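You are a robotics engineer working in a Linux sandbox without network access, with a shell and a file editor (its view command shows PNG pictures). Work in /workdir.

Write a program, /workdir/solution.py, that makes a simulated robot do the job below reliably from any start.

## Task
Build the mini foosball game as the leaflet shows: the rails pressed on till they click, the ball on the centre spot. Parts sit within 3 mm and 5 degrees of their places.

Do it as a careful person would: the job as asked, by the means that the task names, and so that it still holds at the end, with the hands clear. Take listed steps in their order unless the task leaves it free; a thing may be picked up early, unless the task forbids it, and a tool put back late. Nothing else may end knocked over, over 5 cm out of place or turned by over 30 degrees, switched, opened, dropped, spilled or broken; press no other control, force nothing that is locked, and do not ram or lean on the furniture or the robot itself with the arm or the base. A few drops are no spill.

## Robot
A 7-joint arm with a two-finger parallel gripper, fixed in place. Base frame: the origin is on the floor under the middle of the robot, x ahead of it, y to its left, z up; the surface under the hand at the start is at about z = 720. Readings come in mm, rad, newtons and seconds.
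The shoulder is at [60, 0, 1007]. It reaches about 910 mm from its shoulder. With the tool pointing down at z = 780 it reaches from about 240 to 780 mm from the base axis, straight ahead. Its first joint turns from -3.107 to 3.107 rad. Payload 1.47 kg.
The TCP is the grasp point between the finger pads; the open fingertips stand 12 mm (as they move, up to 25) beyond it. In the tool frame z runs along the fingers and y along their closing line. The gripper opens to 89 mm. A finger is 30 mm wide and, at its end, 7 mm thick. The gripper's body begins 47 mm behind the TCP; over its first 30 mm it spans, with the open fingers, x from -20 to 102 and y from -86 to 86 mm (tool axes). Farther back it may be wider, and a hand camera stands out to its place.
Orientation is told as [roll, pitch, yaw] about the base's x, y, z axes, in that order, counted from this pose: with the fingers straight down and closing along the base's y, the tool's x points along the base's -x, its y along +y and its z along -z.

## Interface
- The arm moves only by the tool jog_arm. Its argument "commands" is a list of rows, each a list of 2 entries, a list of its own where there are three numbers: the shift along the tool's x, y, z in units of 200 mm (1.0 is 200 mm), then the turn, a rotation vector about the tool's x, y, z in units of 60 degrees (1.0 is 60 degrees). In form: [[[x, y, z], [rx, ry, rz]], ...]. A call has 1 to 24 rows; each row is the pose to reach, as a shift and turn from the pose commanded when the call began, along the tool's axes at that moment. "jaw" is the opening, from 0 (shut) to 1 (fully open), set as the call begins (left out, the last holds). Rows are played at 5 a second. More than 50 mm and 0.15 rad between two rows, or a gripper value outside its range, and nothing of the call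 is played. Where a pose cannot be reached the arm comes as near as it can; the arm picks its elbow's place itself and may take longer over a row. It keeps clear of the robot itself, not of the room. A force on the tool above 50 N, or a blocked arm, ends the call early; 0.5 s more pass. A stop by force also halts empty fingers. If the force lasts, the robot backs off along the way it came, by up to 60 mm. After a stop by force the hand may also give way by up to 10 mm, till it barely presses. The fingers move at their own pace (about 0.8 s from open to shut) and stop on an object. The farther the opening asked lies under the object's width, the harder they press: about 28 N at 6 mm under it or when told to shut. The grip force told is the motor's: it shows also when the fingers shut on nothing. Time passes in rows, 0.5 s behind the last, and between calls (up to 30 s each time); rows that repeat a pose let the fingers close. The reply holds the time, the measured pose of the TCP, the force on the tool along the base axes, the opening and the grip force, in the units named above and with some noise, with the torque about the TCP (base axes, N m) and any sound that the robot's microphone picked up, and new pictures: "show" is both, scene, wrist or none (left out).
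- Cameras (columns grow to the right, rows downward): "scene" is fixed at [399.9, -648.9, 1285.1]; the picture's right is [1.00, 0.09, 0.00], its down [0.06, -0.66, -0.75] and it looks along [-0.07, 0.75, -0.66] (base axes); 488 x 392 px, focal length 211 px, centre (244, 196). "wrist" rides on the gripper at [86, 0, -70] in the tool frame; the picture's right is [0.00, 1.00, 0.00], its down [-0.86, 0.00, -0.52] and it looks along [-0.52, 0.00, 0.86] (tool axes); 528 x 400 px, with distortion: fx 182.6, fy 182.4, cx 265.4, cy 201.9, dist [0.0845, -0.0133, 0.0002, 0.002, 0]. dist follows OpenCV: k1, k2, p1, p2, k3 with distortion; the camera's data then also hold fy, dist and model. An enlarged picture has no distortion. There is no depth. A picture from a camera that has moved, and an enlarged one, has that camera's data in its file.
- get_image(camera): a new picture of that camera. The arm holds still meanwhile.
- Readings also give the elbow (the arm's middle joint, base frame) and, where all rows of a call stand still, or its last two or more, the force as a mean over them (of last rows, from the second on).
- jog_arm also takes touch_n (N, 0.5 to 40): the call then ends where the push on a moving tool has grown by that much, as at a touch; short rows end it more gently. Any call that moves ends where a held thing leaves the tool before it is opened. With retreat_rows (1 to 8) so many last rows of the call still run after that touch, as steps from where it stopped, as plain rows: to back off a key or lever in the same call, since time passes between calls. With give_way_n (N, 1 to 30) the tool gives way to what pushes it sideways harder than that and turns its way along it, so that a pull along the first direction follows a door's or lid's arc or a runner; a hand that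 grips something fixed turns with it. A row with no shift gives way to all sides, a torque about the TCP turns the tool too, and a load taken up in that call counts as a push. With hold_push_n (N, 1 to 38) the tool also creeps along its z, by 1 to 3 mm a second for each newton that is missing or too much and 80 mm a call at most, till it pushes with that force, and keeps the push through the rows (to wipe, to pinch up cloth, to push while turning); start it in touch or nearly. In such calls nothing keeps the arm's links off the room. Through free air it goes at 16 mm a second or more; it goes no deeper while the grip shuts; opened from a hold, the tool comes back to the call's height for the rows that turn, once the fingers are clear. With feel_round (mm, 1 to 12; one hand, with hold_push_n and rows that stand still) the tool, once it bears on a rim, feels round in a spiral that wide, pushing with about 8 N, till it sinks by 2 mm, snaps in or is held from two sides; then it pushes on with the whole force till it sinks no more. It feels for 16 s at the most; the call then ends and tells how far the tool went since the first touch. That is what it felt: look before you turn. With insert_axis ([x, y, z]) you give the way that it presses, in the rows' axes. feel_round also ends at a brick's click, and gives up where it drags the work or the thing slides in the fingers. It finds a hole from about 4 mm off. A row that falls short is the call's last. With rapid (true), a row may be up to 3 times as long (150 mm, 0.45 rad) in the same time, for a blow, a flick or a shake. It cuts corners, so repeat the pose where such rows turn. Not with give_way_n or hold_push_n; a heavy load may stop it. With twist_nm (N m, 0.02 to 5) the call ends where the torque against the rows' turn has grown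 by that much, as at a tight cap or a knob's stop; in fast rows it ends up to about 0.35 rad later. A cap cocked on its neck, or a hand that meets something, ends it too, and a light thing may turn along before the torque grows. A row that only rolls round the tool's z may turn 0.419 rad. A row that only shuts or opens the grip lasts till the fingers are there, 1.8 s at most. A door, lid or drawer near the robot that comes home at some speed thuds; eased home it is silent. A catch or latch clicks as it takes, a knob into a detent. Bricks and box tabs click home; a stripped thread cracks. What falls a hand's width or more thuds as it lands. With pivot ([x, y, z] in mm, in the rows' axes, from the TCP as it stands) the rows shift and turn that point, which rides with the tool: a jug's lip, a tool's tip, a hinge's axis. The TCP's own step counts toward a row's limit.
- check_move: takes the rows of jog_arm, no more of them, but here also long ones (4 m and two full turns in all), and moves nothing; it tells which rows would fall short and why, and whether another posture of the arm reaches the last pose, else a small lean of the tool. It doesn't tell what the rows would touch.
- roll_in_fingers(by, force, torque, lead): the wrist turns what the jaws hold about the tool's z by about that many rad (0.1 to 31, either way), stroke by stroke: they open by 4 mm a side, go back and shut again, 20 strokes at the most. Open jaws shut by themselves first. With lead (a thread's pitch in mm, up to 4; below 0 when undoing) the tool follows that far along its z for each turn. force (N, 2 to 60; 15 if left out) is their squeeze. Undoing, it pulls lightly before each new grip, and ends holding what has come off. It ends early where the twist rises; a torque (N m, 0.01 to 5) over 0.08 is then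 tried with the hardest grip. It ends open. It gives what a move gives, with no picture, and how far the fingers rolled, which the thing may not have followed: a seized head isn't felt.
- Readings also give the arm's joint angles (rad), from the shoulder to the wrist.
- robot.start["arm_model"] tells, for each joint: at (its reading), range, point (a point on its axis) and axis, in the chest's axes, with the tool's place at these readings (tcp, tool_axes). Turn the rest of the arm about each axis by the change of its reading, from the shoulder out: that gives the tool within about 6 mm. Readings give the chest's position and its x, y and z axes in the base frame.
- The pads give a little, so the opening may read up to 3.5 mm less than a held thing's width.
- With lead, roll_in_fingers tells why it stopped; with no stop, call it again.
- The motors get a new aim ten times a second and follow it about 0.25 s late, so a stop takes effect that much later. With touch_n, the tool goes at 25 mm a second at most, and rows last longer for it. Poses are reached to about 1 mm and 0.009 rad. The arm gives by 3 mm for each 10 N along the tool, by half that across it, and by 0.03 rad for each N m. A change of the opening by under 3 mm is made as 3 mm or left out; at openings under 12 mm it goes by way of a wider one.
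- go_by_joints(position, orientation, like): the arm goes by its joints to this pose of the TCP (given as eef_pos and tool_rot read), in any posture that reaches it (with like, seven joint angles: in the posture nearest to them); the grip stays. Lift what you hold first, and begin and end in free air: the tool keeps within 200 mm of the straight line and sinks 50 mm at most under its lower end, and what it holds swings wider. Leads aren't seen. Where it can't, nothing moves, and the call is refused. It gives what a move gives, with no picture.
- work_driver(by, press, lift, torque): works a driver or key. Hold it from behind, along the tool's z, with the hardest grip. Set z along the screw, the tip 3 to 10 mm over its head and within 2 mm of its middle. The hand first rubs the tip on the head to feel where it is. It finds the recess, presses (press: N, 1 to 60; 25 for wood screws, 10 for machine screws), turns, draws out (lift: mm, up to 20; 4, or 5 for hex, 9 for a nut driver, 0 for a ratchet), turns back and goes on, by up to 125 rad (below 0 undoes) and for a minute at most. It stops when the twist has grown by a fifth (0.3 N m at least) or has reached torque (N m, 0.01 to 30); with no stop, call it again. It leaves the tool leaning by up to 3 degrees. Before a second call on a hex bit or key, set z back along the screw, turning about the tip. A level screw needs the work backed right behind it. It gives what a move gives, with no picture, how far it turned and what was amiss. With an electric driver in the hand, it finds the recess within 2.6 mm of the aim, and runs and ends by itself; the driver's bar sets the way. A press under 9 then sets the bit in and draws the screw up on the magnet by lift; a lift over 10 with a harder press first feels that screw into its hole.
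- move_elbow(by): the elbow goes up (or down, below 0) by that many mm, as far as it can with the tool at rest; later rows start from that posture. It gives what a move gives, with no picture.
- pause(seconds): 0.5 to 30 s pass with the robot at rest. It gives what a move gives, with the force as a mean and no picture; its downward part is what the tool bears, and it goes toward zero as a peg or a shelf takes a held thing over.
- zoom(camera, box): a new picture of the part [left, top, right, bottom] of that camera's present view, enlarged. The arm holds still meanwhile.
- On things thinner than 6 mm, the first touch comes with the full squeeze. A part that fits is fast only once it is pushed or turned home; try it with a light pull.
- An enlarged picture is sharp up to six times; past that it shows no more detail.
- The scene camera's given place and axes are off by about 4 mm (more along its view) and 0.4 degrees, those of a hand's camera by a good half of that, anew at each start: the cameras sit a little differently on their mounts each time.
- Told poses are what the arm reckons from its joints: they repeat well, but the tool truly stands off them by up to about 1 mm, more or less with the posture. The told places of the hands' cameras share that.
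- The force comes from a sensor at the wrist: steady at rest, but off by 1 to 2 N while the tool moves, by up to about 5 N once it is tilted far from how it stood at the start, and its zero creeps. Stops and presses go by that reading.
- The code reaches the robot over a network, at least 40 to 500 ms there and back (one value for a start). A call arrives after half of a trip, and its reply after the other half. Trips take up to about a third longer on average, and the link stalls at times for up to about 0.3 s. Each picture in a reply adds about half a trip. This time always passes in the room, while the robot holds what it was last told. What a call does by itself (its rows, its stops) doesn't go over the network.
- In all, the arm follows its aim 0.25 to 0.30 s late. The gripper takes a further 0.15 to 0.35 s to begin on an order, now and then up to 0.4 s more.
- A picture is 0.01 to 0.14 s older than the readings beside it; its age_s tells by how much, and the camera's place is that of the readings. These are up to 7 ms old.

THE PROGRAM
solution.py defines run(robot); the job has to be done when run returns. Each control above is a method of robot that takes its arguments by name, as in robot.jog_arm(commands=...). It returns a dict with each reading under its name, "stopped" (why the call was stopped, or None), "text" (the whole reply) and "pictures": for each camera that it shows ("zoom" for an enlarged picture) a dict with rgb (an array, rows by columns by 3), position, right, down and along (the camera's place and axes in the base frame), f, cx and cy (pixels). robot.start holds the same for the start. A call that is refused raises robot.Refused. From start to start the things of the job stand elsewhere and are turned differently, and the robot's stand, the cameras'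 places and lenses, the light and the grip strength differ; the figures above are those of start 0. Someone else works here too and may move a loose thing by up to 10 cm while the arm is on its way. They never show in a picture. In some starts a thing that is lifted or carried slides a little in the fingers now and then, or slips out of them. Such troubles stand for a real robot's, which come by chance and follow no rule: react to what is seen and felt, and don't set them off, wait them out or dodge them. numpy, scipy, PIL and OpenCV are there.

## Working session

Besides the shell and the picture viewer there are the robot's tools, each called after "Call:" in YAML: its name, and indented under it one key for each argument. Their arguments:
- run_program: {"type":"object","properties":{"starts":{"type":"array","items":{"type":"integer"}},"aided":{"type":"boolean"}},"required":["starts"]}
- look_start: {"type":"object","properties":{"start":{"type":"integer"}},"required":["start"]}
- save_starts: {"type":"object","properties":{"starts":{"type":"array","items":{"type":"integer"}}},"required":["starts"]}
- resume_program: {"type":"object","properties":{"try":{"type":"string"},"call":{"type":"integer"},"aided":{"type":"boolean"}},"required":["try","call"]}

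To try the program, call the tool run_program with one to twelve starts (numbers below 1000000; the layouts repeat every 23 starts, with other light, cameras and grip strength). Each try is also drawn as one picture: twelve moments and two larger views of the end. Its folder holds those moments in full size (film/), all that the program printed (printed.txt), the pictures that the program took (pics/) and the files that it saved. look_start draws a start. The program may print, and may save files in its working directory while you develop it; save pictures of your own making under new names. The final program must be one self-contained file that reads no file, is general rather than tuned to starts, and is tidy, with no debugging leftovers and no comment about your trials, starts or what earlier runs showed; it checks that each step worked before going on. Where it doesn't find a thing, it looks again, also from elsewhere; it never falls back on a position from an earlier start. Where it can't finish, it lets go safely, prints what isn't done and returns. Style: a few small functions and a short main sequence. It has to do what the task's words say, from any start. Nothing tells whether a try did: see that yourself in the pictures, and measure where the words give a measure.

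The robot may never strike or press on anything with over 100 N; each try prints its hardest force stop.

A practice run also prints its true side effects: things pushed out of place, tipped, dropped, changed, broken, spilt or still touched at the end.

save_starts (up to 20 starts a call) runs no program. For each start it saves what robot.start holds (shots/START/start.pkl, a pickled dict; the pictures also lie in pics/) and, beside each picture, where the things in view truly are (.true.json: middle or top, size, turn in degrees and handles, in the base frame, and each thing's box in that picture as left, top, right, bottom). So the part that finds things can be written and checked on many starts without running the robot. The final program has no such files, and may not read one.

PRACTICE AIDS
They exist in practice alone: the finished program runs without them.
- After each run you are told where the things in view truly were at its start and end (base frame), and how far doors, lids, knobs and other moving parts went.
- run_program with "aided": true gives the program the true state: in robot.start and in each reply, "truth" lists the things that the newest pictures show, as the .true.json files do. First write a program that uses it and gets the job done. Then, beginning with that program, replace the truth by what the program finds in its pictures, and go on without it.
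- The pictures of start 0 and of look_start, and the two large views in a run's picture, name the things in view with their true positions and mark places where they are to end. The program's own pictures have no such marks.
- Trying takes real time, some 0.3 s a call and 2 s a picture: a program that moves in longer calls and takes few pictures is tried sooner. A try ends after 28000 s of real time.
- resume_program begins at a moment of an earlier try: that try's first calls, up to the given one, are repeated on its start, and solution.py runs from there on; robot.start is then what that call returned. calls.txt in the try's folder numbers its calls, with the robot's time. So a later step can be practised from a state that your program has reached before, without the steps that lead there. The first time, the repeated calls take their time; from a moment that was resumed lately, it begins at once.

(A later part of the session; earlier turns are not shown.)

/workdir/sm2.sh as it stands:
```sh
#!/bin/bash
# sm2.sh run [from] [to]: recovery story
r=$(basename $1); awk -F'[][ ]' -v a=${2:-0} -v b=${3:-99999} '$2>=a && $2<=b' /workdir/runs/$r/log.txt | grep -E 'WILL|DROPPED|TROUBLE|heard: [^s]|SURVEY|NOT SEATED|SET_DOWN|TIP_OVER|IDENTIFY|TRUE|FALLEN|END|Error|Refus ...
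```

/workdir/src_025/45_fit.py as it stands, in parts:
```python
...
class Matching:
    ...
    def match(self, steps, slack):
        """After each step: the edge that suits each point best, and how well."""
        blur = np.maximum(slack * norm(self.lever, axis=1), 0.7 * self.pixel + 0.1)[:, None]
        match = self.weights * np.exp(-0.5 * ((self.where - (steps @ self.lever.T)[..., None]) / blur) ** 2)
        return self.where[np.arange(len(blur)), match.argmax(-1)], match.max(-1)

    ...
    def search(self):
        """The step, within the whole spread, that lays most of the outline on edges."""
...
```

Call:
run_program:
  starts: [119,110,111,112,113,114,116,118]
  aided: true

```text
start 119: the program ran to its end; ended at 2377 s after 870 calls; force stops 0; side effects: none; picture: runs/025_start119/film.png
truly, at the start (base frame, mm): game board middle [636.0, 109.0, 732.0], turned -90.0 degrees; corner post middle [471.0, 314.0, 762.0], turned -119.0 degrees; corner post middle [389.0, 280.0, 762.0], turned -101.0 degrees; corner post middle [438.0, 9.0, 762.0], turned 73.0 degrees; corner post middle [442.0, -78.0, 762.0], turned -3.0 degrees; side wall middle [631.0, -111.0, 754.0], turned 0.0 degrees; red goal wall middle [488.0, 2.0, 750.0], turned -93.0 degrees; side wall middle [631.0, -155.0, 754.0], turned 0.0 degrees; blue goal wall middle [438.0, 158.0, 750.0], turned -89.0 degrees; red two-player rod middle [634.0, 402.0, 758.0], turned -72.0 degrees; blue three-player rod middle [658.0, 466.0, 758.0], turned 108.0 degrees; red three-player rod middle [600.0, 504.0, 758.0], turned -72.0 degrees; blue two-player rod middle [755.0, 385.0, 758.0], turned 103.0 degrees; small ball middle [410.0, 494.0, 734.0], turned -90.0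 degrees; long rail middle [552.0, -212.0, 728.0], turned 5.0 degrees; short rail middle [511.0, -297.0, 728.0], turned 1.0 degrees
truly, at the end (base frame, mm): game board middle [636.0, 109.0, 732.0], turned -90.0 degrees; corner post middle [723.0, 257.0, 770.0], turned -90.0 degrees; corner post middle [548.0, 256.0, 770.0], turned -90.0 degrees; corner post middle [724.0, -37.0, 770.0], turned 0.0 degrees; corner post middle [550.0, -38.0, 770.0], turned 0.0 degrees; side wall middle [631.0, -111.0, 754.0], turned 0.0 degrees; red goal wall middle [430.0, -35.0, 733.0], turned -85.0 degrees; side wall middle [487.0, 97.0, 723.0], turned 96.0 degrees; blue goal wall middle [394.0, 155.0, 733.0], turned -85.0 degrees; red two-player rod middle [634.0, 402.0, 758.0], turned -72.0 degrees; blue three-player rod middle [658.0, 466.0, 758.0], turned 108.0 degrees; red three-player rod middle [600.0, 504.0, 758.0], turned -72.0 degrees; blue two-player rod middle [755.0, 385.0, 758.0], turned 103.0 degrees; long rail middle [552.0, -212.0, 728.0], turned 5.0 degrees; short rail middle [511.0, -297.0, 728.0], turned 1.0 degrees; long rail middle [584.0, -259.0, 728.0], turned 3.0 degrees
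Stopped: the hand met something. Not done: side wall, side wall, red goal wall, blue goal wall, red 2-player rod, red 3-player rod, blue 3-player rod, blue 2-player rod, long rail, long rail, short rail, short rail, ball.

start 110: the program ran to its end; ended at 2831 s after 1106 calls; force stops 0; side effects: none; picture: runs/025_start110/film.png
truly, at the start (base frame, mm): game board middle [512.0, 4.0, 732.0], turned -87.0 degrees; corner post middle [306.0, 177.0, 762.0], turned 77.0 degrees; corner post middle [300.0, -244.0, 762.0], turned -82.0 degrees; corner post middle [292.0, -165.0, 762.0], turned -158.0 degrees; corner post middle [330.0, 257.0, 762.0], turned -171.0 degrees; side wall middle [484.0, -228.0, 754.0], turned -1.0 degrees; red goal wall middle [352.0, -88.0, 750.0], turned -85.0 degrees; side wall middle [484.0, -272.0, 754.0], turned -1.0 degrees; blue goal wall middle [361.0, 117.0, 750.0], turned -91.0 degrees; red two-player rod middle [490.0, 326.0, 758.0], turned -94.0 degrees; blue three-player rod middle [537.0, 377.0, 758.0], turned 86.0 degrees; red three-player rod middle [498.0, 434.0, 758.0], turned -94.0 degrees; blue two-player rod middle [529.0, 269.0, 758.0], turned 86.0 degrees; small ball middle [301.0, 377.0, 734.0], turned -90.0 degrees; long rail middle [472.0, -321.0, 728.0], turned -1.0 degrees; short rail middle [409.0, -434.0, 728.0], turned 176.0 degrees
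truly, at the end (base frame, mm): game board middle [512.0, 4.0, 732.0], turned -87.0 degrees; corner post middle [432.0, -147.0, 770.0], turned 3.0 degrees; corner post middle [606.0, -139.0, 770.0], turned -87.0 degrees; corner post middle [419.0, 147.0, 770.0], turned -87.0 degrees; corner post middle [593.0, 155.0, 770.0], turned -177.0 degrees; side wall middle [599.0, 8.0, 774.0], turned 92.0 degrees; red goal wall middle [506.0, 161.0, 774.0], turned 2.0 degrees; side wall middle [425.0, 0.0, 774.0], turned 93.0 degrees; blue goal wall middle [520.0, -153.0, 774.0], turned -177.0 degrees; red two-player rod middle [487.0, 108.0, 776.0], turned -87.0 degrees; blue three-player rod middle [533.0, 40.0, 776.0], turned 93.0 degrees; red three-player rod middle [492.0, -32.0, 776.0], turned -87.0 degrees; blue two-player rod middle [538.0, -100.0, 776.0], turned 93.0 degrees; long rail middle [312.0, 10.0, 727.0], turned 92.0 degrees; short rail middle [409.0, -434.0, 728.0], turned 176.0 degrees; long rail middle [425.0, 0.0, 804.0], turned 93.0 degrees
Stopped: it slipped out of the fingers. Not done: long rail, short rail, short rail, ball.

start 111: the program ran to its end; ended at 872 s after 313 calls; force stops 0; side effects: none; picture: runs/025_start111/film.png
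truly, at the start (base frame, mm): game board middle [365.0, 447.0, 732.0], turned -51.0 degrees; corner post middle [149.0, 354.0, 762.0], turned -73.0 degrees; corner post middle [72.0, 477.0, 762.0], turned -85.0 degrees; corner post middle [266.0, 216.0, 762.0], turned 84.0 degrees; corner post middle [315.0, 155.0, 762.0], turned 177.0 degrees; side wall middle [493.0, 251.0, 754.0], turned 47.0 degrees; red goal wall middle [292.0, 260.0, 750.0], turned -43.0 degrees; side wall middle [525.0, 221.0, 754.0], turned 47.0 degrees; blue goal wall middle [180.0, 403.0, 750.0], turned -51.0 degrees; red two-player rod middle [126.0, 639.0, 758.0], turned -59.0 degrees; blue three-player rod middle [135.0, 707.0, 758.0], turned 121.0 degrees; red three-player rod middle [70.0, 731.0, 758.0], turned -59.0 degrees; blue two-player rod middle [191.0, 615.0, 758.0], turned 121.0 degrees; long rail middle [524.0, 162.0, 728.0], turned 45.0 degrees; short rail middle [611.0, 83.0, 728.0], turned -129.0 degrees; long rail middle [546.0, 121.0, 728.0], turned 41.0 degrees
truly, at the end (base frame, mm): game board middle [365.0, 447.0, 732.0], turned -51.0 degrees; corner post middle [610.0, 410.0, 732.0], turned 165.0 degrees; corner post middle [389.0, 278.0, 770.0], turned -141.0 degrees; side wall middle [496.0, 248.0, 754.0], turned 47.0 degrees; red goal wall middle [292.0, 260.0, 750.0], turned -43.0 degrees; side wall middle [525.0, 221.0, 754.0], turned 47.0 degrees; long rail middle [524.0, 162.0, 728.0], turned 45.0 degrees; short rail middle [611.0, 83.0, 728.0], turned -129.0 degrees; long rail middle [546.0, 121.0, 728.0], turned 41.0 degrees; short rail middle [700.0, 84.0, 728.0], turned -116.0 degrees; green plug middle [733.0, 6.0, 725.0], turned -45.0 degrees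; green plug middle [827.0, -87.0, 725.0], turned -45.0 degrees; orange plug middle [860.0, -121.0, 725.0], turned -45.0 degrees; green lead middle [702.0, -118.0, 723.0]; wiring chart middle [1186.0, -16.0, 853.0], turned -45.0 degrees
Stopped: it was not found. Not done: corner post, side wall, side wall, red goal wall, blue goal wall, red 2-player rod, red 3-player rod, blue 3-player rod, blue 2-player rod, long rail, long rail, short rail, short rail, ball.

start 112: the program ran to its end; ended at 1760 s after 699 calls; force stops 0; side effects: none; picture: runs/025_start112/film.png
truly, at the start (base frame, mm): game board middle [420.0, 422.0, 732.0], turned -44.0 degrees; corner post middle [70.0, 424.0, 762.0], turned 97.0 degrees; corner post middle [338.0, 157.0, 762.0], turned -59.0 degrees; corner post middle [180.0, 292.0, 762.0], turned 73.0 degrees; corner post middle [458.0, 64.0, 762.0], turned -93.0 degrees; side wall middle [550.0, 235.0, 754.0], turned 45.0 degrees; red goal wall middle [350.0, 235.0, 750.0], turned -36.0 degrees; side wall middle [581.0, 203.0, 754.0], turned 45.0 degrees; blue goal wall middle [200.0, 384.0, 750.0], turned 119.0 degrees; red two-player rod middle [182.0, 634.0, 758.0], turned -62.0 degrees; blue three-player rod middle [194.0, 702.0, 758.0], turned 118.0 degrees; red three-player rod middle [171.0, 775.0, 751.0], turned 126.0 degrees; blue two-player rod middle [245.0, 607.0, 758.0], turned 118.0 degrees; long rail middle [624.0, 175.0, 728.0], turned 50.0 degrees; short rail middle [554.0, -42.0, 728.0], turned 160.0 degrees; long rail middle [692.0, 146.0, 728.0], turned 42.0 degrees
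truly, at the end (base frame, mm): game board middle [420.0, 422.0, 732.0], turned -44.0 degrees; corner post middle [464.0, 257.0, 770.0], turned 46.0 degrees; corner post middle [376.0, 587.0, 770.0], turned -44.0 degrees; corner post middle [586.0, 381.0, 770.0], turned 46.0 degrees; corner post middle [254.0, 462.0, 770.0], turned -44.0 degrees; side wall middle [481.0, 484.0, 774.0], turned 136.0 degrees; red goal wall middle [307.0, 532.0, 774.0], turned 46.0 degrees; side wall middle [359.0, 360.0, 774.0], turned 136.0 degrees; blue goal wall middle [234.0, 400.0, 733.0], turned 134.0 degrees; red two-player rod middle [182.0, 634.0, 758.0], turned -62.0 degrees; blue three-player rod middle [194.0, 702.0, 758.0], turned 118.0 degrees; red three-player rod middle [171.0, 775.0, 751.0], turned 126.0 degrees; blue two-player rod middle [245.0, 607.0, 758.0], turned 118.0 degrees; long rail middle [624.0, 175.0, 728.0], turned 50.0 degrees; short rail middle [554.0, -42.0, 728.0], turned 160.0 degrees; long rail middle [692.0, 146.0, 728.0], turned 42.0 degrees
Stopped: the hand met something. Not done: blue goal wall, red 2-player rod, red 3-player rod, blue 3-player rod, blue 2-player rod, long rail, long rail, short rail, short rail, ball.

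start 113: the program ran to its end; ended at 3428 s after 1122 calls; force stops 0; side effects: none; picture: runs/025_start113/film.png
truly, at the start (base frame, mm): game board middle [395.0, 480.0, 732.0], turned -50.0 degrees; corner post middle [133.0, 451.0, 762.0], turned -60.0 degrees; corner post middle [248.0, 322.0, 762.0], turned -166.0 degrees; corner post middle [345.0, 242.0, 762.0], turned -130.0 degrees; corner post middle [424.0, 130.0, 762.0], turned 102.0 degrees; side wall middle [528.0, 297.0, 754.0], turned 45.0 degrees; red goal wall middle [353.0, 300.0, 750.0], turned -44.0 degrees; side wall middle [559.0, 266.0, 754.0], turned 45.0 degrees; blue goal wall middle [218.0, 437.0, 750.0], turned -45.0 degrees; red two-player rod middle [170.0, 668.0, 758.0], turned -52.0 degrees; blue three-player rod middle [171.0, 737.0, 758.0], turned 128.0 degrees; red three-player rod middle [142.0, 828.0, 747.0], turned -40.0 degrees; blue two-player rod middle [238.0, 652.0, 758.0], turned 128.0 degrees; small ball middle [-67.0, 654.0, 734.0], turned -10.0 degrees; long rail middle [579.0, 229.0, 728.0], turned -134.0 degrees; short rail middle [618.0, 84.0, 728.0], turned 37.0 degrees
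truly, at the end (base frame, mm): game board middle [395.0, 480.0, 732.0], turned -50.0 degrees; corner post middle [367.0, 649.0, 770.0], turned -50.0 degrees; corner post middle [234.0, 537.0, 770.0], turned -140.0 degrees; corner post middle [556.0, 424.0, 770.0], turned -50.0 degrees; corner post middle [423.0, 312.0, 770.0], turned 130.0 degrees; side wall middle [462.0, 536.0, 774.0], turned 130.0 degrees; red goal wall middle [293.0, 601.0, 774.0], turned 40.0 degrees; side wall middle [329.0, 424.0, 774.0], turned -50.0 degrees; blue goal wall middle [496.0, 359.0, 774.0], turned -140.0 degrees; red two-player rod middle [310.0, 546.0, 776.0], turned -50.0 degrees; blue three-player rod middle [389.0, 521.0, 776.0], turned 130.0 degrees; red three-player rod middle [416.0, 452.0, 776.0], turned -50.0 degrees; blue two-player rod middle [479.0, 414.0, 776.0], turned 130.0 degrees; small ball middle [-67.0, 654.0, 734.0], turned -10.0 degrees; long rail middle [579.0, 229.0, 728.0], turned -134.0 degrees; short rail middle [618.0, 84.0, 728.0], turned 37.0 degrees
Stopped: it slipped out of the fingers. Not done: long rail, long rail, short rail, short rail, ball.

start 114: the program ran to its end; ended at 2988 s after 1129 calls; force stops 0; side effects: none; picture: runs/025_start114/film.png
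truly, at the start (base frame, mm): game board middle [356.0, 434.0, 732.0], turned -48.0 degrees; corner post middle [122.0, 501.0, 762.0], turned -38.0 degrees; corner post middle [170.0, 330.0, 762.0], turned 5.0 degrees; corner post middle [364.0, 92.0, 762.0], turned -126.0 degrees; corner post middle [58.0, 516.0, 762.0], turned -25.0 degrees; side wall middle [507.0, 256.0, 754.0], turned 40.0 degrees; red goal wall middle [299.0, 253.0, 750.0], turned -51.0 degrees; side wall middle [536.0, 223.0, 754.0], turned 40.0 degrees; blue goal wall middle [183.0, 402.0, 750.0], turned -45.0 degrees; red two-player rod middle [176.0, 688.0, 758.0], turned -39.0 degrees; blue three-player rod middle [161.0, 755.0, 758.0], turned 141.0 degrees; red three-player rod middle [92.0, 755.0, 758.0], turned -39.0 degrees; blue two-player rod middle [245.0, 687.0, 758.0], turned 141.0 degrees; long rail middle [522.0, 136.0, 728.0], turned 46.0 degrees; short rail middle [549.0, 38.0, 728.0], turned 47.0 degrees; long rail middle [564.0, 128.0, 728.0], turned 45.0 degrees
truly, at the end (base frame, mm): game board middle [356.0, 434.0, 732.0], turned -48.0 degrees; corner post middle [193.0, 485.0, 770.0], turned -48.0 degrees; corner post middle [390.0, 267.0, 770.0], turned -48.0 degrees; corner post middle [520.0, 384.0, 770.0], turned -138.0 degrees; corner post middle [322.0, 602.0, 770.0], turned -48.0 degrees; side wall middle [421.0, 493.0, 774.0], turned 132.0 degrees; red goal wall middle [251.0, 552.0, 774.0], turned 42.0 degrees; side wall middle [292.0, 375.0, 774.0], turned 132.0 degrees; blue goal wall middle [463.0, 318.0, 774.0], turned -138.0 degrees; red two-player rod middle [275.0, 501.0, 776.0], turned -48.0 degrees; blue three-player rod middle [351.0,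 476.0, 776.0], turned 132.0 degrees; red three-player rod middle [366.0, 394.0, 776.0], turned -48.0 degrees; blue two-player rod middle [446.0, 372.0, 776.0], turned 132.0 degrees; long rail middle [199.0, 311.0, 727.0], turned -48.0 degrees; short rail middle [549.0, 38.0, 728.0], turned 47.0 degrees; long rail middle [292.0, 375.0, 804.0], turned 132.0 degrees
Stopped: the hand met something. Not done: long rail, short rail, short rail, ball.

start 116: the program ran to its end; ended at 836 s after 332 calls; force stops 0; side effects: none; picture: runs/025_start116/film.png
truly, at the start (base frame, mm): game board middle [470.0, 533.0, 732.0], turned -41.0 degrees; corner post middle [311.0, 403.0, 762.0], turned -16.0 degrees; corner post middle [410.0, 193.0, 762.0], turned 78.0 degrees; corner post middle [177.0, 497.0, 762.0], turned -176.0 degrees; corner post middle [352.0, 308.0, 762.0], turned 43.0 degrees; side wall middle [562.0, 295.0, 754.0], turned 45.0 degrees; red goal wall middle [435.0, 334.0, 750.0], turned -54.0 degrees; side wall middle [593.0, 264.0, 754.0], turned 45.0 degrees; blue goal wall middle [289.0, 504.0, 750.0], turned -43.0 degrees; red two-player rod middle [203.0, 664.0, 758.0], turned -44.0 degrees; blue three-player rod middle [195.0, 732.0, 758.0], turned 136.0 degrees; red three-player rod middle [126.0, 739.0, 758.0], turned -44.0 degrees; blue two-player rod middle [272.0, 657.0, 758.0], turned 136.0 degrees; small ball middle [-28.0, 704.0, 734.0], turned -25.0 degrees; long rail middle [742.0, 302.0, 728.0], turned 39.0 degrees; short rail middle [596.0, 135.0, 728.0], turned 28.0 degrees
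truly, at the end (base frame, mm): game board middle [470.0, 533.0, 732.0], turned -41.0 degrees; corner post middle [524.0, 371.0, 770.0], turned -41.0 degrees; corner post middle [302.0, 563.0, 770.0], turned 139.0 degrees; corner post middle [416.0, 695.0, 770.0], turned 139.0 degrees; corner post middle [252.0, 553.0, 735.0], turned 50.0 degrees; side wall middle [562.0, 295.0, 754.0], turned 45.0 degrees; red goal wall middle [435.0, 334.0, 750.0], turned -54.0 degrees; side wall middle [593.0, 264.0, 754.0], turned 45.0 degrees; blue goal wall middle [271.0, 478.0, 733.0], turned -28.0 degrees; red two-player rod middle [203.0, 664.0, 758.0], turned -44.0 degrees; blue three-player rod middle [194.0, 732.0, 758.0], turned 136.0 degrees; red three-player rod middle [126.0, 739.0, 758.0], turned -44.0 degrees; blue two-player rod middle [272.0, 657.0, 758.0], turned 136.0 degrees; small ball middle [-28.0, 704.0, 734.0], turned -25.0 degrees; long rail middle [742.0, 302.0, 728.0], turned 39.0 degrees; short rail middle [596.0, 135.0, 728.0], turned 28.0 degrees
Stopped: it was not found. Not done: corner post, side wall, side wall, red goal wall, blue goal wall, red 2-player rod, red 3-player rod, blue 3-player rod, blue 2-player rod, long rail, long rail, short rail, short rail, ball.

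start 118: the program ran to its end; ended at 3231 s after 1318 calls; force stops 0; side effects: none; picture: runs/025_start118/film.png
truly, at the start (base frame, mm): game board middle [521.0, 94.0, 732.0], turned -88.0 degrees; corner post middle [283.0, 276.0, 762.0], turned 151.0 degrees; corner post middle [319.0, 226.0, 762.0], turned 119.0 degrees; corner post middle [304.0, 41.0, 762.0], turned -153.0 degrees; corner post middle [311.0, -35.0, 762.0], turned 127.0 degrees; side wall middle [506.0, -124.0, 754.0], turned 3.0 degrees; red goal wall middle [377.0, 13.0, 750.0], turned -87.0 degrees; side wall middle [509.0, -168.0, 754.0], turned 3.0 degrees; blue goal wall middle [374.0, 200.0, 750.0], turned -86.0 degrees; red two-player rod middle [474.0, 379.0, 758.0], turned -90.0 degrees; blue three-player rod middle [517.0, 433.0, 758.0], turned 90.0 degrees; red three-player rod middle [473.0, 487.0, 758.0], turned -90.0 degrees; blue two-player rod middle [517.0, 325.0, 758.0], turned 90.0 degrees; small ball middle [357.0, 561.0, 734.0], turned -107.0 degrees; long rail middle [415.0, -219.0, 728.0], turned 1.0 degrees; short rail middle [378.0, -300.0, 728.0], turned 179.0 degrees
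truly, at the end (base frame, mm): game board middle [521.0, 94.0, 732.0], turned -88.0 degrees; corner post middle [439.0, -56.0, 770.0], turned 92.0 degrees; corner post middle [604.0, 244.0, 770.0], turned 92.0 degrees; corner post middle [613.0, -50.0, 770.0], turned -88.0 degrees; corner post middle [429.0, 238.0, 770.0], turned -178.0 degrees; side wall middle [608.0, 97.0, 774.0], turned 92.0 degrees; red goal wall middle [515.0, 251.0, 774.0], turned 2.0 degrees; side wall middle [434.0, 91.0, 774.0], turned 92.0 degrees; blue goal wall middle [526.0, -63.0, 774.0], turned -178.0 degrees; red two-player rod middle [496.0, 198.0, 776.0], turned -88.0 degrees; blue three-player rod middle [542.0, 130.0, 776.0], turned 92.0 degrees; red three-player rod middle [505.0, 58.0, 776.0], turned -88.0 degrees; blue two-player rod middle [547.0, -10.0, 776.0], turned 92.0 degrees; small ball middle [357.0, 561.0, 734.0], turned -107.0 degrees; long rail middle [434.0, 91.0, 804.0], turned 92.0 degrees; short rail middle [516.0, 241.0, 804.0], turned -178.0 degrees
Stopped: it slipped out of the fingers. Not done: short rail, ball.
```

```bash
cd /workdir && for s in 113 118; do echo "== $s"; W=130 ./sm2.sh 025_start$s | grep -v "TRUE\|FALLEN" | head -42; done
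```

```text
== 113
[50 116] SURVEY missing []
[58 172] WILL DROP [4, 11, 12]
[166 393] WILL TILT
[167 395] (322.7 431.9 905.5) heard: thud
[167 395] DROPPED
[169 399] short
[193 472] IDENTIFY side wall 3 (278.1 375.3 749.9)(0 -1.00 0.01)
[199 499] (489.3 367.8 854.6) stopped in row 3: the held thing left the tool; the commanded pose is now the measured one
[199 499] TROUBLE in set_down it slipped out of the fingers
[224 571] IDENTIFY side wall 3 (424.2 438.2 747.5)(0 1.00 0)
[235 608] SET_DOWN side wall done
[243 631] IDENTIFY side wall 1 (282.0 615.8 815.2)(0 -1.00 0)
[304 768] TROUBLE in grasp it is not where it was
[330 847] IDENTIFY red goal wall 1 (341.4 288.7 723.7)(0 1.00 -0.01)
[343 892] SET_DOWN red goal wall done
[353 919] IDENTIFY red goal wall 1 (280.6 616.3 814.5)(0 1.00 0.01)
[383 988] TROUBLE in grasp it is not where it was
[408 1067] IDENTIFY blue goal wall 2 (205.0 423.0 723.5)(0 1.00 -0.01)
[419 1103] SET_DOWN blue goal wall done
[428 1128] IDENTIFY blue goal wall 1 (508.7 344.3 815.9)(0 1.00 0)
[497 1289] SET_DOWN red 3-player rod done
[508 1318] IDENTIFY red 3-player rod 1 (371.7 507.6 787.6)(0 0 1.00)
[574 1457] DROPPED
[599 1552] IDENTIFY blue 2-player rod 3 (463.2 399.9 787.4)(0 0.02 1.00)
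[607 1582] (493.9 425.6 882.2) stopped in row 6: the held thing left the tool; the commanded pose is now the measured one
[607 1582] TROUBLE in insert it slipped out of the fingers
[632 1676] IDENTIFY blue 2-player rod 3 (463.9 400.6 787.4)(0 -0.03 1.00)
[669 1761] DROPPED
[694 1842] IDENTIFY long rail 3 (548.9 246.3 741.0)(0 -0.95 0.32)
[701 1884] (547.8 250.2 861.1) stopped in row 7: the held thing left the tool; the commanded pose is now the measured one
[701 1884] TROUBLE in set_down it slipped out of the fingers
[727 1972] IDENTIFY long rail 3 (512.1 256.1 743.6)(0 -1.00 -0.01)
[738 2028] SET_DOWN long rail done
[743 2044] TIP_OVER long rail done
[751 2064] IDENTIFY long rail 1 (258.5 345.6 728.4)(0 -1.00 -0.06)
[763 2119] SET_DOWN long rail done
[770 2138] TIP_OVER long rail done
[778 2158] IDENTIFY long rail 1 (258.3 346.2 728.4)(0 -1.00 -0.06)
[790 2213] SET_DOWN long rail done
[795 2228] TIP_OVER long rail done
[803 2249] IDENTIFY long rail 1
[824 2329] IDENTIFY long rail 3 (257.2 344.9 727.9)(0 -1.00 -0.04)
== 118
[50 103] SURVEY missing []
[57 152] WILL DROP [3, 5, 15]
[135 291] DROPPED
[160 362] IDENTIFY corner post 3 (624.0 -49.9 755.8)(1.00 0 0)
[172 402] SET_DOWN corner post done
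[181 429] IDENTIFY corner post 1 (520.8 137.5 756.6)(1.00 -0.01 0)
[192 467] SET_DOWN corner post done
[202 496] IDENTIFY corner post 1 (521.0 93.5 744.1)(0 0 1.00)
[265 614] DROPPED
[290 682] IDENTIFY side wall 3 (607.9 97.4 744.3)(0 0 1.00)
[368 782] TROUBLE in insert it does not go in
[373 792] SET_DOWN side wall done
[395 855] IDENTIFY side wall 3 (608.2 84.2 779.0)(0.25 -0.01 0.97)
[447 939] (378.9 24.1 895.6) stopped in row 10: the held thing left the tool; the commanded pose is now the measured one
[447 939] TROUBLE in insert it slipped out of the fingers
[476 1015] IDENTIFY red goal wall 1 (368.3 13.2 720.4)(0 0 1.00)
[683 1352] TROUBLE in grasp it is not where it was
[708 1426] IDENTIFY long rail 2 (536.1 -227.6 720.3)(0 -0.01 1.00)
[798 1585] WILL TILT
[799 1587] (422.4 -168.9 872.3) heard: thud
[799 1587] DROPPED
[824 1660] IDENTIFY short rail 3 (461.2 -283.3 727.2)(0 -1.00 0.02)
[836 1715] SET_DOWN short rail done
[841 1730] TIP_OVER short rail done
[851 1752] IDENTIFY short rail 1
[875 1824] IDENTIFY short rail 3 (330.2 73.6 727.3)(0 -1.00 0.01)
[887 1876] SET_DOWN short rail done
[894 1894] TIP_OVER short rail done
[902 1912] IDENTIFY short rail 1 (331.6 103.8 727.7)(0 -1.00 -0.03)
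[907 1941] (322.5 109.3 850.9) stopped in row 6: the held thing left the tool; the commanded pose is now the measured one
[907 1941] TROUBLE in set_down it slipped out of the fingers
[936 2020] IDENTIFY short rail 3 (337.5 101.3 727.6)(0 -1.00 -0.04)
[946 2063] SET_DOWN short rail done
[951 2078] TIP_OVER short rail done
[961 2105] IDENTIFY short rail 1
[983 2172] IDENTIFY short rail 3 (329.2 104.8 727.5)(0 -1.00 -0.01)
[995 2223] SET_DOWN short rail done
[1002 2241] TIP_OVER short rail done
[1010 2259] IDENTIFY short rail 1
[1034 2334] IDENTIFY short rail 3 (328.6 104.1 727.3)(0 1.00 0)
[1046 2386] SET_DOWN short rail done
[1053 2404] TIP_OVER short rail done
```

```bash
cd /workdir && python3 - <<'E'
import glob,re
for f in sorted(glob.glob('runs/02[345]_*/log.txt')):
    L=open(f).read().split('\n'); g=0; lastplan=''
    n=sum('GRASP' in l for l in L); out=[]
    for i,l in enumerate(L):
        m=re.match(r'\[(\d+) (\d+)\]',l)
        if 'GRASP' in l: g=(int(m[1]),int(m[2]),l.split('GRASP ')[1][:-5]); gl=[x for x in L[:i] if '. jog' in x][-1]
        if 'left the tool' in l:
            z=float(re.findall(r'\(([^)]*)\)',re.sub(r'\{.*?\}','',l))[0].split()[2]); z0=float(re.findall(r'\(([^)]*)\)',re.sub(r'\{.*?\}','',gl))[0].split()[2])
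            out.append(f"{m[1]}:{g[2]} +{int(m[1])-g[0]}c r{re.search(r'in row (.d*[0-9]*)',l)[1]} dz{z-z0:.0f} w{re.search(r' w ([0-9.]+)',gl)[1]}")
    print(f[5:-8],n,'; '.join(out))
E
awk -F'[][ ]' '$2>=832 && $2<=841' runs/025_start118/log.txt | grep -v "fit \|measure\|PLAN" | cut -c1-200
```

```text
023_start24 4 59:corner post +3c r10 dz111 w24.0
023_start25 4 147:corner post +3c r19 dz112 w24.1
023_start27 17 
023_start29 17 
023_start31 17 
023_start32 17 
023_start35 19 
023_start43 18 
023_start44 18 
024_start100 21 
024_start101 4 
024_start102 4 
024_start103 3 
024_start105 24 
024_start106 4 
024_start107 27 
024_start108 5 
025_start110 27 638:long rail +1c r7 dz112 w15.9
025_start111 4 
025_start112 11 229:side wall +1c r7 dz89 w60.1; 340:blue goal wall +1c r6 dz104 w5.9
025_start113 32 199:side wall +2c r3 dz85 w59.9; 607:blue 2-player rod +1c r6 dz82 w10.1; 701:long rail +1c r7 dz93 w14.0; 831:long rail +1c r7 dz111 w16.0
025_start114 29 
025_start116 4 
025_start118 33 447:red goal wall +1c r10 dz113 w5.9; 907:short rail +1c r6 dz99 w16.1
025_start119 9 
[832 1707]   . jog_arm 10 {'touch_n': 5} (323.7 23.3 772.3) (0.1 -20.4 91.6) F (1.5 -0.7 -0.7) T (0.12 0.19 0.07) w 16.1 J3/7 (0.11 0.81) 
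[833 1710]   . jog_arm 14 {'touch_n': 3} (322.8 23.0 751.1) (-0.2 -21.1 91.7) F (1.8 -0.8 -0.5) T (0.11 0.23 0.09) w 16.1 J3/7 (0.10 0.69) stopped in row 12: TOUCH
[834 1712]   . jog_arm 3 {'jaw': 0.29} (322.8 23.0 751.1) (-0.2 -21.1 91.7) F (1.4 -0.8 -0.4) T (0.12 0.18 0.07) w 25.9 J3/7 (0.10 0.69) 
[835 1713]   . jog_arm 6  (322.9 10.9 783.5) (-0.2 -21.1 91.7) F (1.6 -0.8 -0.6) T (0.14 0.21 0.07) w 25.9 J3/7 (0.08 0.81) 
[836 1715]   . jog_arm 4  (322.7 11.0 878.7) (-0.3 -21.0 91.7) F (1.7 -0.8 -0.6) T (0.13 0.21 0.08) w 25.9 J3/7 (0.08 1.03) 
[836 1715] SET_DOWN short rail done
[837 1718]   . jog_arm 9 {'jaw': 0} (331.1 74.2 881.9) (0.1 0.1 91.9) F (0.8 -0.5 -0.1) T (0.07 0.11 0.00) w 0.0 J3/7 (0.50 1.52) 
[838 1723]   . jog_arm 4 {'touch_n': 5} (330.5 73.5 784.6) (0.1 0.0 91.9) F (0.7 -0.5 0.0) T (0.06 0.10 0.00) w 0.0 J3/7 (0.63 1.56) 
[839 1726]   . jog_arm 11 {'touch_n': 4} (331.0 73.0 758.3) (0.1 0.0 91.8) F (0.8 -0.2 -0.2) T (0.01 0.09 -0.01) w 0.0 J3/7 (0.67 1.63) stopped in row 11: TOUCH
[840 1729]   . jog_arm 11  (352.8 74.4 758.2) (0.1 0.0 91.8) F (0.6 -0.3 -0.1) T (0.04 0.09 -0.01) w 0.0 J3/7 (0.68 1.71) 
[841 1730]   . jog_arm 4  (352.3 74.5 788.3) (0.0 0.0 91.8) F (0.7 -0.4 -0.3) T (0.05 0.10 0.00) w 0.0 J3/7 (0.64 1.60) 
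[841 1730] TIP_OVER short rail done
```

```bash
cd /workdir && for c in 113:607 113:831 118:447 118:907 112:340 110:638; do s=${c%:*}; n=${c#*:}; echo "== $c"; awk -F'[][ ]' -v n=$n '$2>=n-1 && $2<=n+1' runs/025_start$s/log.txt | grep " \. " | cut -c1-230; done; grep -h "left the tool" runs/0{0,1}*/log.txt runs/02[012]*/log.txt 2>/dev/null | cut -c1-150; tail -n 22 runs/025_start113/log.txt | grep -v "fit \|measure" | cut -c1-200
```

```text
== 113:607
[606 1580]   . jog_arm 3 {'jaw': 0.01} (493.7 425.2 800.1) (-1.5 -0.4 -139.8) F (-0.2 -0.2 0.9) T (0.03 0.02 0.02) w 10.1 J3/7 (0.04 0.06) 
[607 1582]   . jog_arm 11  (493.9 425.6 882.2) (-1.5 -0.4 -139.8) F (0.0 0.0 0.8) T (-0.01 0.02 0.02) w 0.0 J3/7 (0.05 0.07) stopped in row 6: the held thing left the tool; the commanded pose is now the measured one
[608 1584]   . jog_arm 3 {'jaw': 0.22} (493.9 425.8 882.3) (-1.5 -0.4 -139.8) F (-0.1 0.1 0.8) T (-0.02 0.01 0.03) w 20.0 J3/7 (0.05 0.07) 
== 113:831
[830 2367]   . jog_arm 3 {'jaw': 0.08} (248.9 341.6 751.1) (-2.2 10.4 129.4) F (-0.6 -0.7 2.3) T (0.13 -0.02 0.05) w 16.0 J3/7 (0.52 2.51) 
[831 2369]   . jog_arm 11  (248.7 341.1 862.4) (-2.3 10.3 129.3) F (-0.7 -0.7 1.8) T (0.13 -0.03 0.05) w 6.5 J3/7 (0.61 2.14) stopped in row 7: the held thing left the tool; the commanded pose is now the measured one
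[832 2371]   . jog_arm 3 {'jaw': 0.29} (248.7 341.1 862.4) (-2.2 10.3 129.4) F (-0.6 -0.8 1.9) T (0.14 -0.02 0.05) w 25.6 J3/7 (0.61 2.15) 
== 118:447
[446 936]   . jog_arm 3 {'jaw': 0.0} (366.7 12.7 782.9) (0.1 -0.3 92.5) F (0.2 0.1 0.0) T (0.04 0.01 0.02) w 5.9 J3/7 (0.02 1.55) 
[447 939]   . jog_arm 24  (378.9 24.1 895.6) (-0.2 -0.2 98.9) F (0.4 0.0 -0.1) T (0.00 0.04 0.02) w 0.0 J3/7 (0.02 1.48) heard: thud | stopped in row 10: the held thing left the tool; the commanded pose is now the measured one
[448 941]   . jog_arm 3 {'jaw': 0.18} (378.7 24.0 895.3) (-0.2 -0.3 98.9) F (0.2 0.0 -0.3) T (0.01 0.01 0.01) w 16.1 J3/7 (0.02 1.47) 
== 118:907
[906 1940]   . jog_arm 3 {'jaw': 0.08} (322.7 109.2 751.6) (1.9 -20.3 -89.4) F (0.0 -0.1 0.7) T (0.13 0.00 0.00) w 16.1 J3/7 (-0.22 -0.52) 
[907 1941]   . jog_arm 11  (322.5 109.3 850.9) (2.0 -20.1 -89.3) F (-0.2 0.1 -0.4) T (-0.04 -0.02 0.00) w 6.6 J3/7 (-0.25 -0.66) stopped in row 6: the held thing left the tool; the commanded pose is now the measured one
[908 1943]   . jog_arm 3 {'jaw': 0.29} (322.8 109.7 851.1) (1.9 -20.3 -89.4) F (0.2 0.0 0.1) T (0.00 0.02 -0.03) w 25.5 J3/7 (-0.25 -0.66) 
== 112:340
[339 697]   . jog_arm 3 {'jaw': 0.0} (207.9 389.5 782.5) (-0.1 0.2 119.6) F (-0.2 0.4 -0.3) T (-0.05 -0.03 -0.02) w 5.9 J3/7 (-0.07 2.25) 
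[340 698]   . jog_arm 24  (208.6 389.3 886.1) (-0.3 0.1 119.6) F (-0.1 0.0 -0.5) T (0.01 -0.03 -0.02) w 0.0 J3/7 (-0.06 2.27) stopped in row 6: the held thing left the tool; the commanded pose is now the measured one
[341 700]   . jog_arm 3 {'jaw': 0.18} (208.4 389.4 886.1) (-0.2 0.1 119.6) F (0.0 0.2 -0.3) T (-0.02 0.00 -0.02) w 16.0 J3/7 (-0.06 2.27) 
== 110:638
[637 1321]   . jog_arm 3 {'jaw': 0.08} (323.0 -168.1 751.4) (-0.4 21.1 60.1) F (0.4 -0.2 0.6) T (0.07 0.03 0.01) w 15.9 J3/7 (1.79 1.68) 
[638 1323]   . jog_arm 17  (323.0 -169.2 863.4) (-0.3 20.8 60.2) F (0.4 -0.4 0.4) T (0.08 0.06 -0.02) w 6.9 J3/7 (2.14 2.42) stopped in row 7: the held thing left the tool; the commanded pose is now the measured one
[639 1325]   . jog_arm 3 {'jaw': 0.29} (323.2 -169.2 863.5) (-0.2 20.9 60.2) F (0.7 -0.3 0.3) T (0.07 0.08 -0.02) w 26.1 J3/7 (2.14 2.42) 
[185 352]   . jog_arm 4  (554.7 179.4 891.0) F (0.2 0.1 -0.2) w 0.0 J3/7 (0.50 -0.28) heard: thud | stopped in row 4: the held thing left the tool; th
[564 987]   . jog_arm 24  (510.2 107.7 860.1) (-0.2 0.0 -131.5) F (-0.2 -0.5 -0.4) T (0.10 -0.04 -0.01) w 4.0 J3/7 (0.36 -0.57) heard: thud | stopped 
[1107 3368]   . jog_arm 14  (179.2 434.7 965.1) (-0.2 -0.1 43.1) F (-1.3 -0.8 2.5) T (0.16 -0.15 0.04) w 88.7 J3/7 (0.04 -2.59) 
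[1108 3368] FIND long rail 0.51(251 340 720)(0.0 0.0 1.0) 0.17(211 388 720)(0.0 0.0 1.0)
[1108 3368] FALLEN long rail 0.45(257 345 727)(0.0 -1.0 0.0) 0.45(257 345 727)(0.0 -1.0 -0.0) 0.45(257 345 727)(0.0 -1.0 -0.0) 0.45(257 345 727)(0.0 -1.0 0.0)
[1109 3390]   . jog_arm 24 {'jaw': 1} (216.4 394.4 936.9) (0.0 0.0 -53.1) F (-1.3 -0.8 2.6) T (0.16 -0.16 0.04) w 88.7 J3/7 (0.08 -1.03) 
[1110 3396]   . jog_arm 24 {'jaw': 1} (256.7 334.8 896.7) (-0.1 0.0 170.6) F (-1.3 -0.5 2.7) T (0.12 -0.15 0.04) w 88.7 J3/7 (0.12 1.18) 
[1111 3400]   . jog_arm 15 {'jaw': 1} (267.6 311.0 881.6) (0.1 0.0 120.1) F (-1.7 -0.8 2.6) T (0.16 -0.18 0.03) w 88.7 J3/7 (0.19 1.99) 
[1113 3406]   . jog_arm 24 {'jaw': 1} (267.4 362.6 882.8) (-0.1 0.1 -131.9) F (-1.6 -0.9 2.8) T (0.17 -0.18 0.04) w 88.7 J3/7 (0.14 0.20) 
[1114 3408]   . jog_arm 5 {'jaw': 1} (267.5 369.0 881.3) (-0.1 0.0 -119.4) F (-1.6 -0.8 2.5) T (0.17 -0.19 0.05) w 88.7 J3/7 (0.15 -0.01) 
[1116 3415]   . jog_arm 24 {'jaw': 1} (223.2 342.9 882.3) (0.0 -0.3 -11.6) F (-1.2 -0.5 2.4) T (0.12 -0.12 0.06) w 88.7 J3/7 (0.01 -1.81) 
[1117 3417]   . jog_arm 5 {'jaw': 1} (217.4 338.9 881.9) (-0.1 0.0 1.1) F (-1.3 -0.5 2.4) T (0.11 -0.13 0.04) w 88.7 J3/7 (-0.01 -2.02) 
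[1118 3417] IDENTIFY long rail 3 (257.3 344.6 727.8)(-0.00 1.00 -0.04)
[1118 3417]   TRUE (579 229 728)y-134t0
[1119 3422]   . jog_arm 3 {'jaw': 1.0} (217.4 338.9 881.8) (-0.1 0.0 1.0) F (-1.3 -0.6 2.3) T (0.13 -0.14 0.04) w 88.7 J3/7 (-0.01 -2.02) 
[1120 3425]   . jog_arm 6  (217.1 338.7 917.2) (0.0 0.0 1.0) F (-1.3 -0.8 2.2) T (0.15 -0.15 0.05) w 88.7 J3/7 (-0.00 -2.02) 
[1121 3426]   . jog_arm 1  (217.1 338.6 916.8) (-0.1 0.0 1.0) F (-1.3 -0.8 2.3) T (0.16 -0.15 0.05) w 88.7 J3/7 (-0.01 -2.02) 
[1122 3427]   . jog_arm 3  (217.6 338.8 987.2) (0.0 0.0 1.0) F (-1.4 -0.8 2.2) T (0.15 -0.15 0.05) w 88.7 J3/7 (0.00 -2.02) 
[1122 3427] END cpu 606 views 319
```

```bash
cd /workdir
for s in 119 112; do echo "== $s"; W=130 ./sm2.sh 025_start$s | grep -v "TRUE\|FALLEN" | head -22; done; awk -F'[][ ]' '$2>=366 && $2<=402' runs/025_start112/log.txt | grep -v "fit \|measure\|FIND\|jog_arm.*jaw': 1}" | cut -c1-220 | tail -22
```

```text
== 119
[48 94] SURVEY missing ['blue 2-player rod']
[56 146] WILL DROP [0, 4, 11, 13]
[58 151] (540.2 202.8 909.4) heard: thud
[58 151] DROPPED
[103 281] IDENTIFY corner post 3
[156 360] INSPECT corner post (-3.58 -3.22 0.22)(-2.39 2.51 0.33) 0.67 NOT SEATED
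[165 383] IDENTIFY corner post 1 (722.3 257.1 728.0)(0 0 1.00)
[247 510] SURVEY missing ['blue 2-player rod', 'corner post']
[256 563] IDENTIFY corner post 2 (500.3 80.3 732.3)(1.00 0 0)
[261 589] TROUBLE in grasp the hand met something
[289 667] IDENTIFY corner post 3 (500.6 80.3 732.0)(1.00 0 0)
[294 692] TROUBLE in grasp the hand met something
[320 767] IDENTIFY corner post 3 (500.5 80.2 732.2)(1.00 0 0)
[323 784] TROUBLE in grasp the hand met something
[349 856] IDENTIFY corner post 3 (500.2 80.3 732.8)(1.00 0 -0.01)
[354 882] TROUBLE in grasp the hand met something
[382 961] IDENTIFY corner post 3 (500.5 80.2 732.1)(1.00 0 0)
[387 987] TROUBLE in grasp the hand met something
[413 1062] IDENTIFY corner post 3 (500.5 80.3 732.4)(1.00 0 0)
[418 1089] TROUBLE in grasp the hand met something
[444 1163] IDENTIFY corner post 3 (500.5 80.1 732.1)(1.00 0 0)
[454 1196] SET_DOWN corner post done
== 112
[48 94] SURVEY missing []
[57 151] WILL DROP [5, 7, 10, 15, 16]
[197 373] DROPPED
[224 441] IDENTIFY side wall 2 (459.2 355.0 747.4)(0 -1.00 -0.01)
[229 461] (479.4 355.0 855.9) stopped in row 7: the held thing left the tool; the commanded pose is now the measured one
[229 461] TROUBLE in set_down it slipped out of the fingers
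[254 526] IDENTIFY side wall 3 (460.3 353.4 747.5)(0 -1.00 -0.01)
[264 558] SET_DOWN side wall done
[273 581] IDENTIFY side wall 1 (504.6 340.1 815.6)(0 -1.00 -0.01)
[340 698] (208.6 389.3 886.1) stopped in row 6: the held thing left the tool; the commanded pose is now the measured one
[340 698] TROUBLE in insert it slipped out of the fingers
[366 769] IDENTIFY blue goal wall 3 (212.4 379.9 723.1)(0 1.00 0)
[369 784] TROUBLE in grasp the hand met something
[395 854] IDENTIFY blue goal wall 1 (212.3 379.7 723.0)(0 1.00 0)
[398 869] TROUBLE in grasp the hand met something
[424 939] IDENTIFY blue goal wall 3 (212.2 379.7 723.1)(0 1.00 0)
[429 963] TROUBLE in grasp the hand met something
[455 1034] IDENTIFY blue goal wall 2 (212.4 379.9 723.1)(0 1.00 0)
[458 1049] TROUBLE in grasp the hand met something
[484 1119] IDENTIFY blue goal wall 3 (212.4 379.9 723.1)(0 1.00 0)
[489 1142] TROUBLE in grasp the hand met something
[515 1212] IDENTIFY blue goal wall 2 (212.4 379.8 723.0)(0 1.00 0.01)
[380 808]   . jog_arm 23  (183.7 451.1 965.6) (-0.3 -0.3 -32.0) F (0.1 0.5 -0.6) T (-0.07 0.02 -0.01) w 69.8 J3/7 (0.20 -1.28) 
[382 813]   . jog_arm 17  (268.0 356.6 966.5) (0.2 0.1 27.6) F (0.0 0.3 -0.6) T (-0.03 0.00 -0.02) w 69.8 J3/7 (-0.05 -2.57) 
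[384 816]   . jog_arm 14  (99.8 519.7 965.7) (-0.3 0.1 54.1) F (0.0 0.5 -0.6) T (-0.06 0.00 -0.02) w 69.8 J3/7 (0.21 -2.56) 
[385 816] FALLEN blue goal wall 0.27(212 380 722)(0.0 1.0 0.0) 0.27(212 380 722)(0.0 1.0 0.0) 0.24(212 379 725)(0.0 1.0 -0.0) 0.03(241 408 721)(0.2 -0.0 1.0)
[395 854] IDENTIFY blue goal wall 1 (212.3 379.7 723.0)(0.00 1.00 0.00)
[395 854]   TRUE (234 400 733)y134t90
[395 854] PLAN blue goal wall none
[395 854] PLAN blue goal wall 9 (336.7 503.7 815.0) up (0.00 1.00 0.00) grip (2.6 0.0 65.0) 18 lean 90 10 spin -0.2 0.2 to (147 0 24) (0 0 1)
[395 854] PLAN blue goal wall 18 (293.8 545.7 815.0) up (0.00 1.00 0.00) grip (2.6 0.0 65.0) 18 lean 90 10 spin -0.08 -2.95 to (147 0 24) (0 0 1)
[395 854] PLAN blue goal wall 8 (503.9 340.0 815.0) up (0.00 -1.00 0.00) grip (0.0 0.0 62.7) 18 lean 90 0 spin 0.25 0.2 to (147 0 24) (0 0 1)
[395 854] PLAN blue goal wall 8 (546.8 298.1 815.0) up (0.00 1.00 0.00) grip (0.0 0.0 62.7) 18 lean 90 0 spin 0.14 0.2 to (147 0 24) (0 0 1)
[395 854] PLAN blue goal wall 18 (546.8 298.1 815.0) up (0.00 -1.00 0.00) grip (2.6 0.0 65.0) 18 lean 90 10 spin -0.05 -2.95 to (147 0 24) (0 0 1)
[395 854] PLAN blue goal wall 9 (503.9 340.0 815.0) up (0.00 1.00 0.00) grip (0.0 0.0 62.7) 18 lean 90 0 spin -2.89 0.2 to (147 0 24) (0 0 1)
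[395 854] PLAN blue goal wall 81 (212.3 379.7 723.0) up (0.00 1.00 0.00) grip (55.8 23.5 30.0) 66 lean 21 21 spin 1.06 0.18 to (117 0 95) (0 1 0)
[396 862]   . jog_arm 20 {'jaw': np.float64(0.74)} (185.2 452.7 878.5) (0.0 -20.5 -46.4) F (0.3 0.1 -0.2) T (-0.02 0.03 -0.03) w 65.9 J3/7 (0.16 -0.72) 
[397 866]   . jog_arm 4 {'touch_n': 5} (183.7 451.8 788.5) (0.0 -20.5 -46.4) F (0.2 0.4 -0.4) T (-0.05 0.00 -0.03) w 65.9 J3/7 (0.15 -0.62) 
[398 869]   . jog_arm 10 {'touch_n': 5} (191.9 445.8 762.5) (0.5 -20.8 -46.5) F (0.3 0.5 -0.3) T (-0.07 0.01 -0.04) w 65.9 J3/7 (0.14 -0.59) stopped in row 9: TOUCH
[398 869] TROUBLE in grasp the hand met something
[399 870]   . jog_arm 3 {'jaw': 0.79} (191.8 445.1 762.1) (0.4 -20.8 -46.5) F (0.1 0.4 -0.5) T (-0.06 0.00 -0.03) w 69.8 J3/7 (0.14 -0.59) 
[400 872]   . jog_arm 6  (182.8 454.2 795.2) (0.5 -20.8 -46.5) F (0.4 0.5 -0.4) T (-0.08 0.03 -0.04) w 69.8 J3/7 (0.17 -0.62) 
[401 873]   . jog_arm 4  (183.6 453.1 878.4) (0.4 -20.8 -46.5) F (0.7 0.3 -0.8) T (-0.07 0.07 -0.06) w 69.8 J3/7 (0.20 -0.70) 
[402 879]   . jog_arm 24  (406.3 415.4 918.7) (0.5 -0.3 -128.3) F (-0.1 0.3 -0.4) T (-0.04 -0.03 -0.02) w 69.8 J3/7 (-0.05 -0.03) 
```

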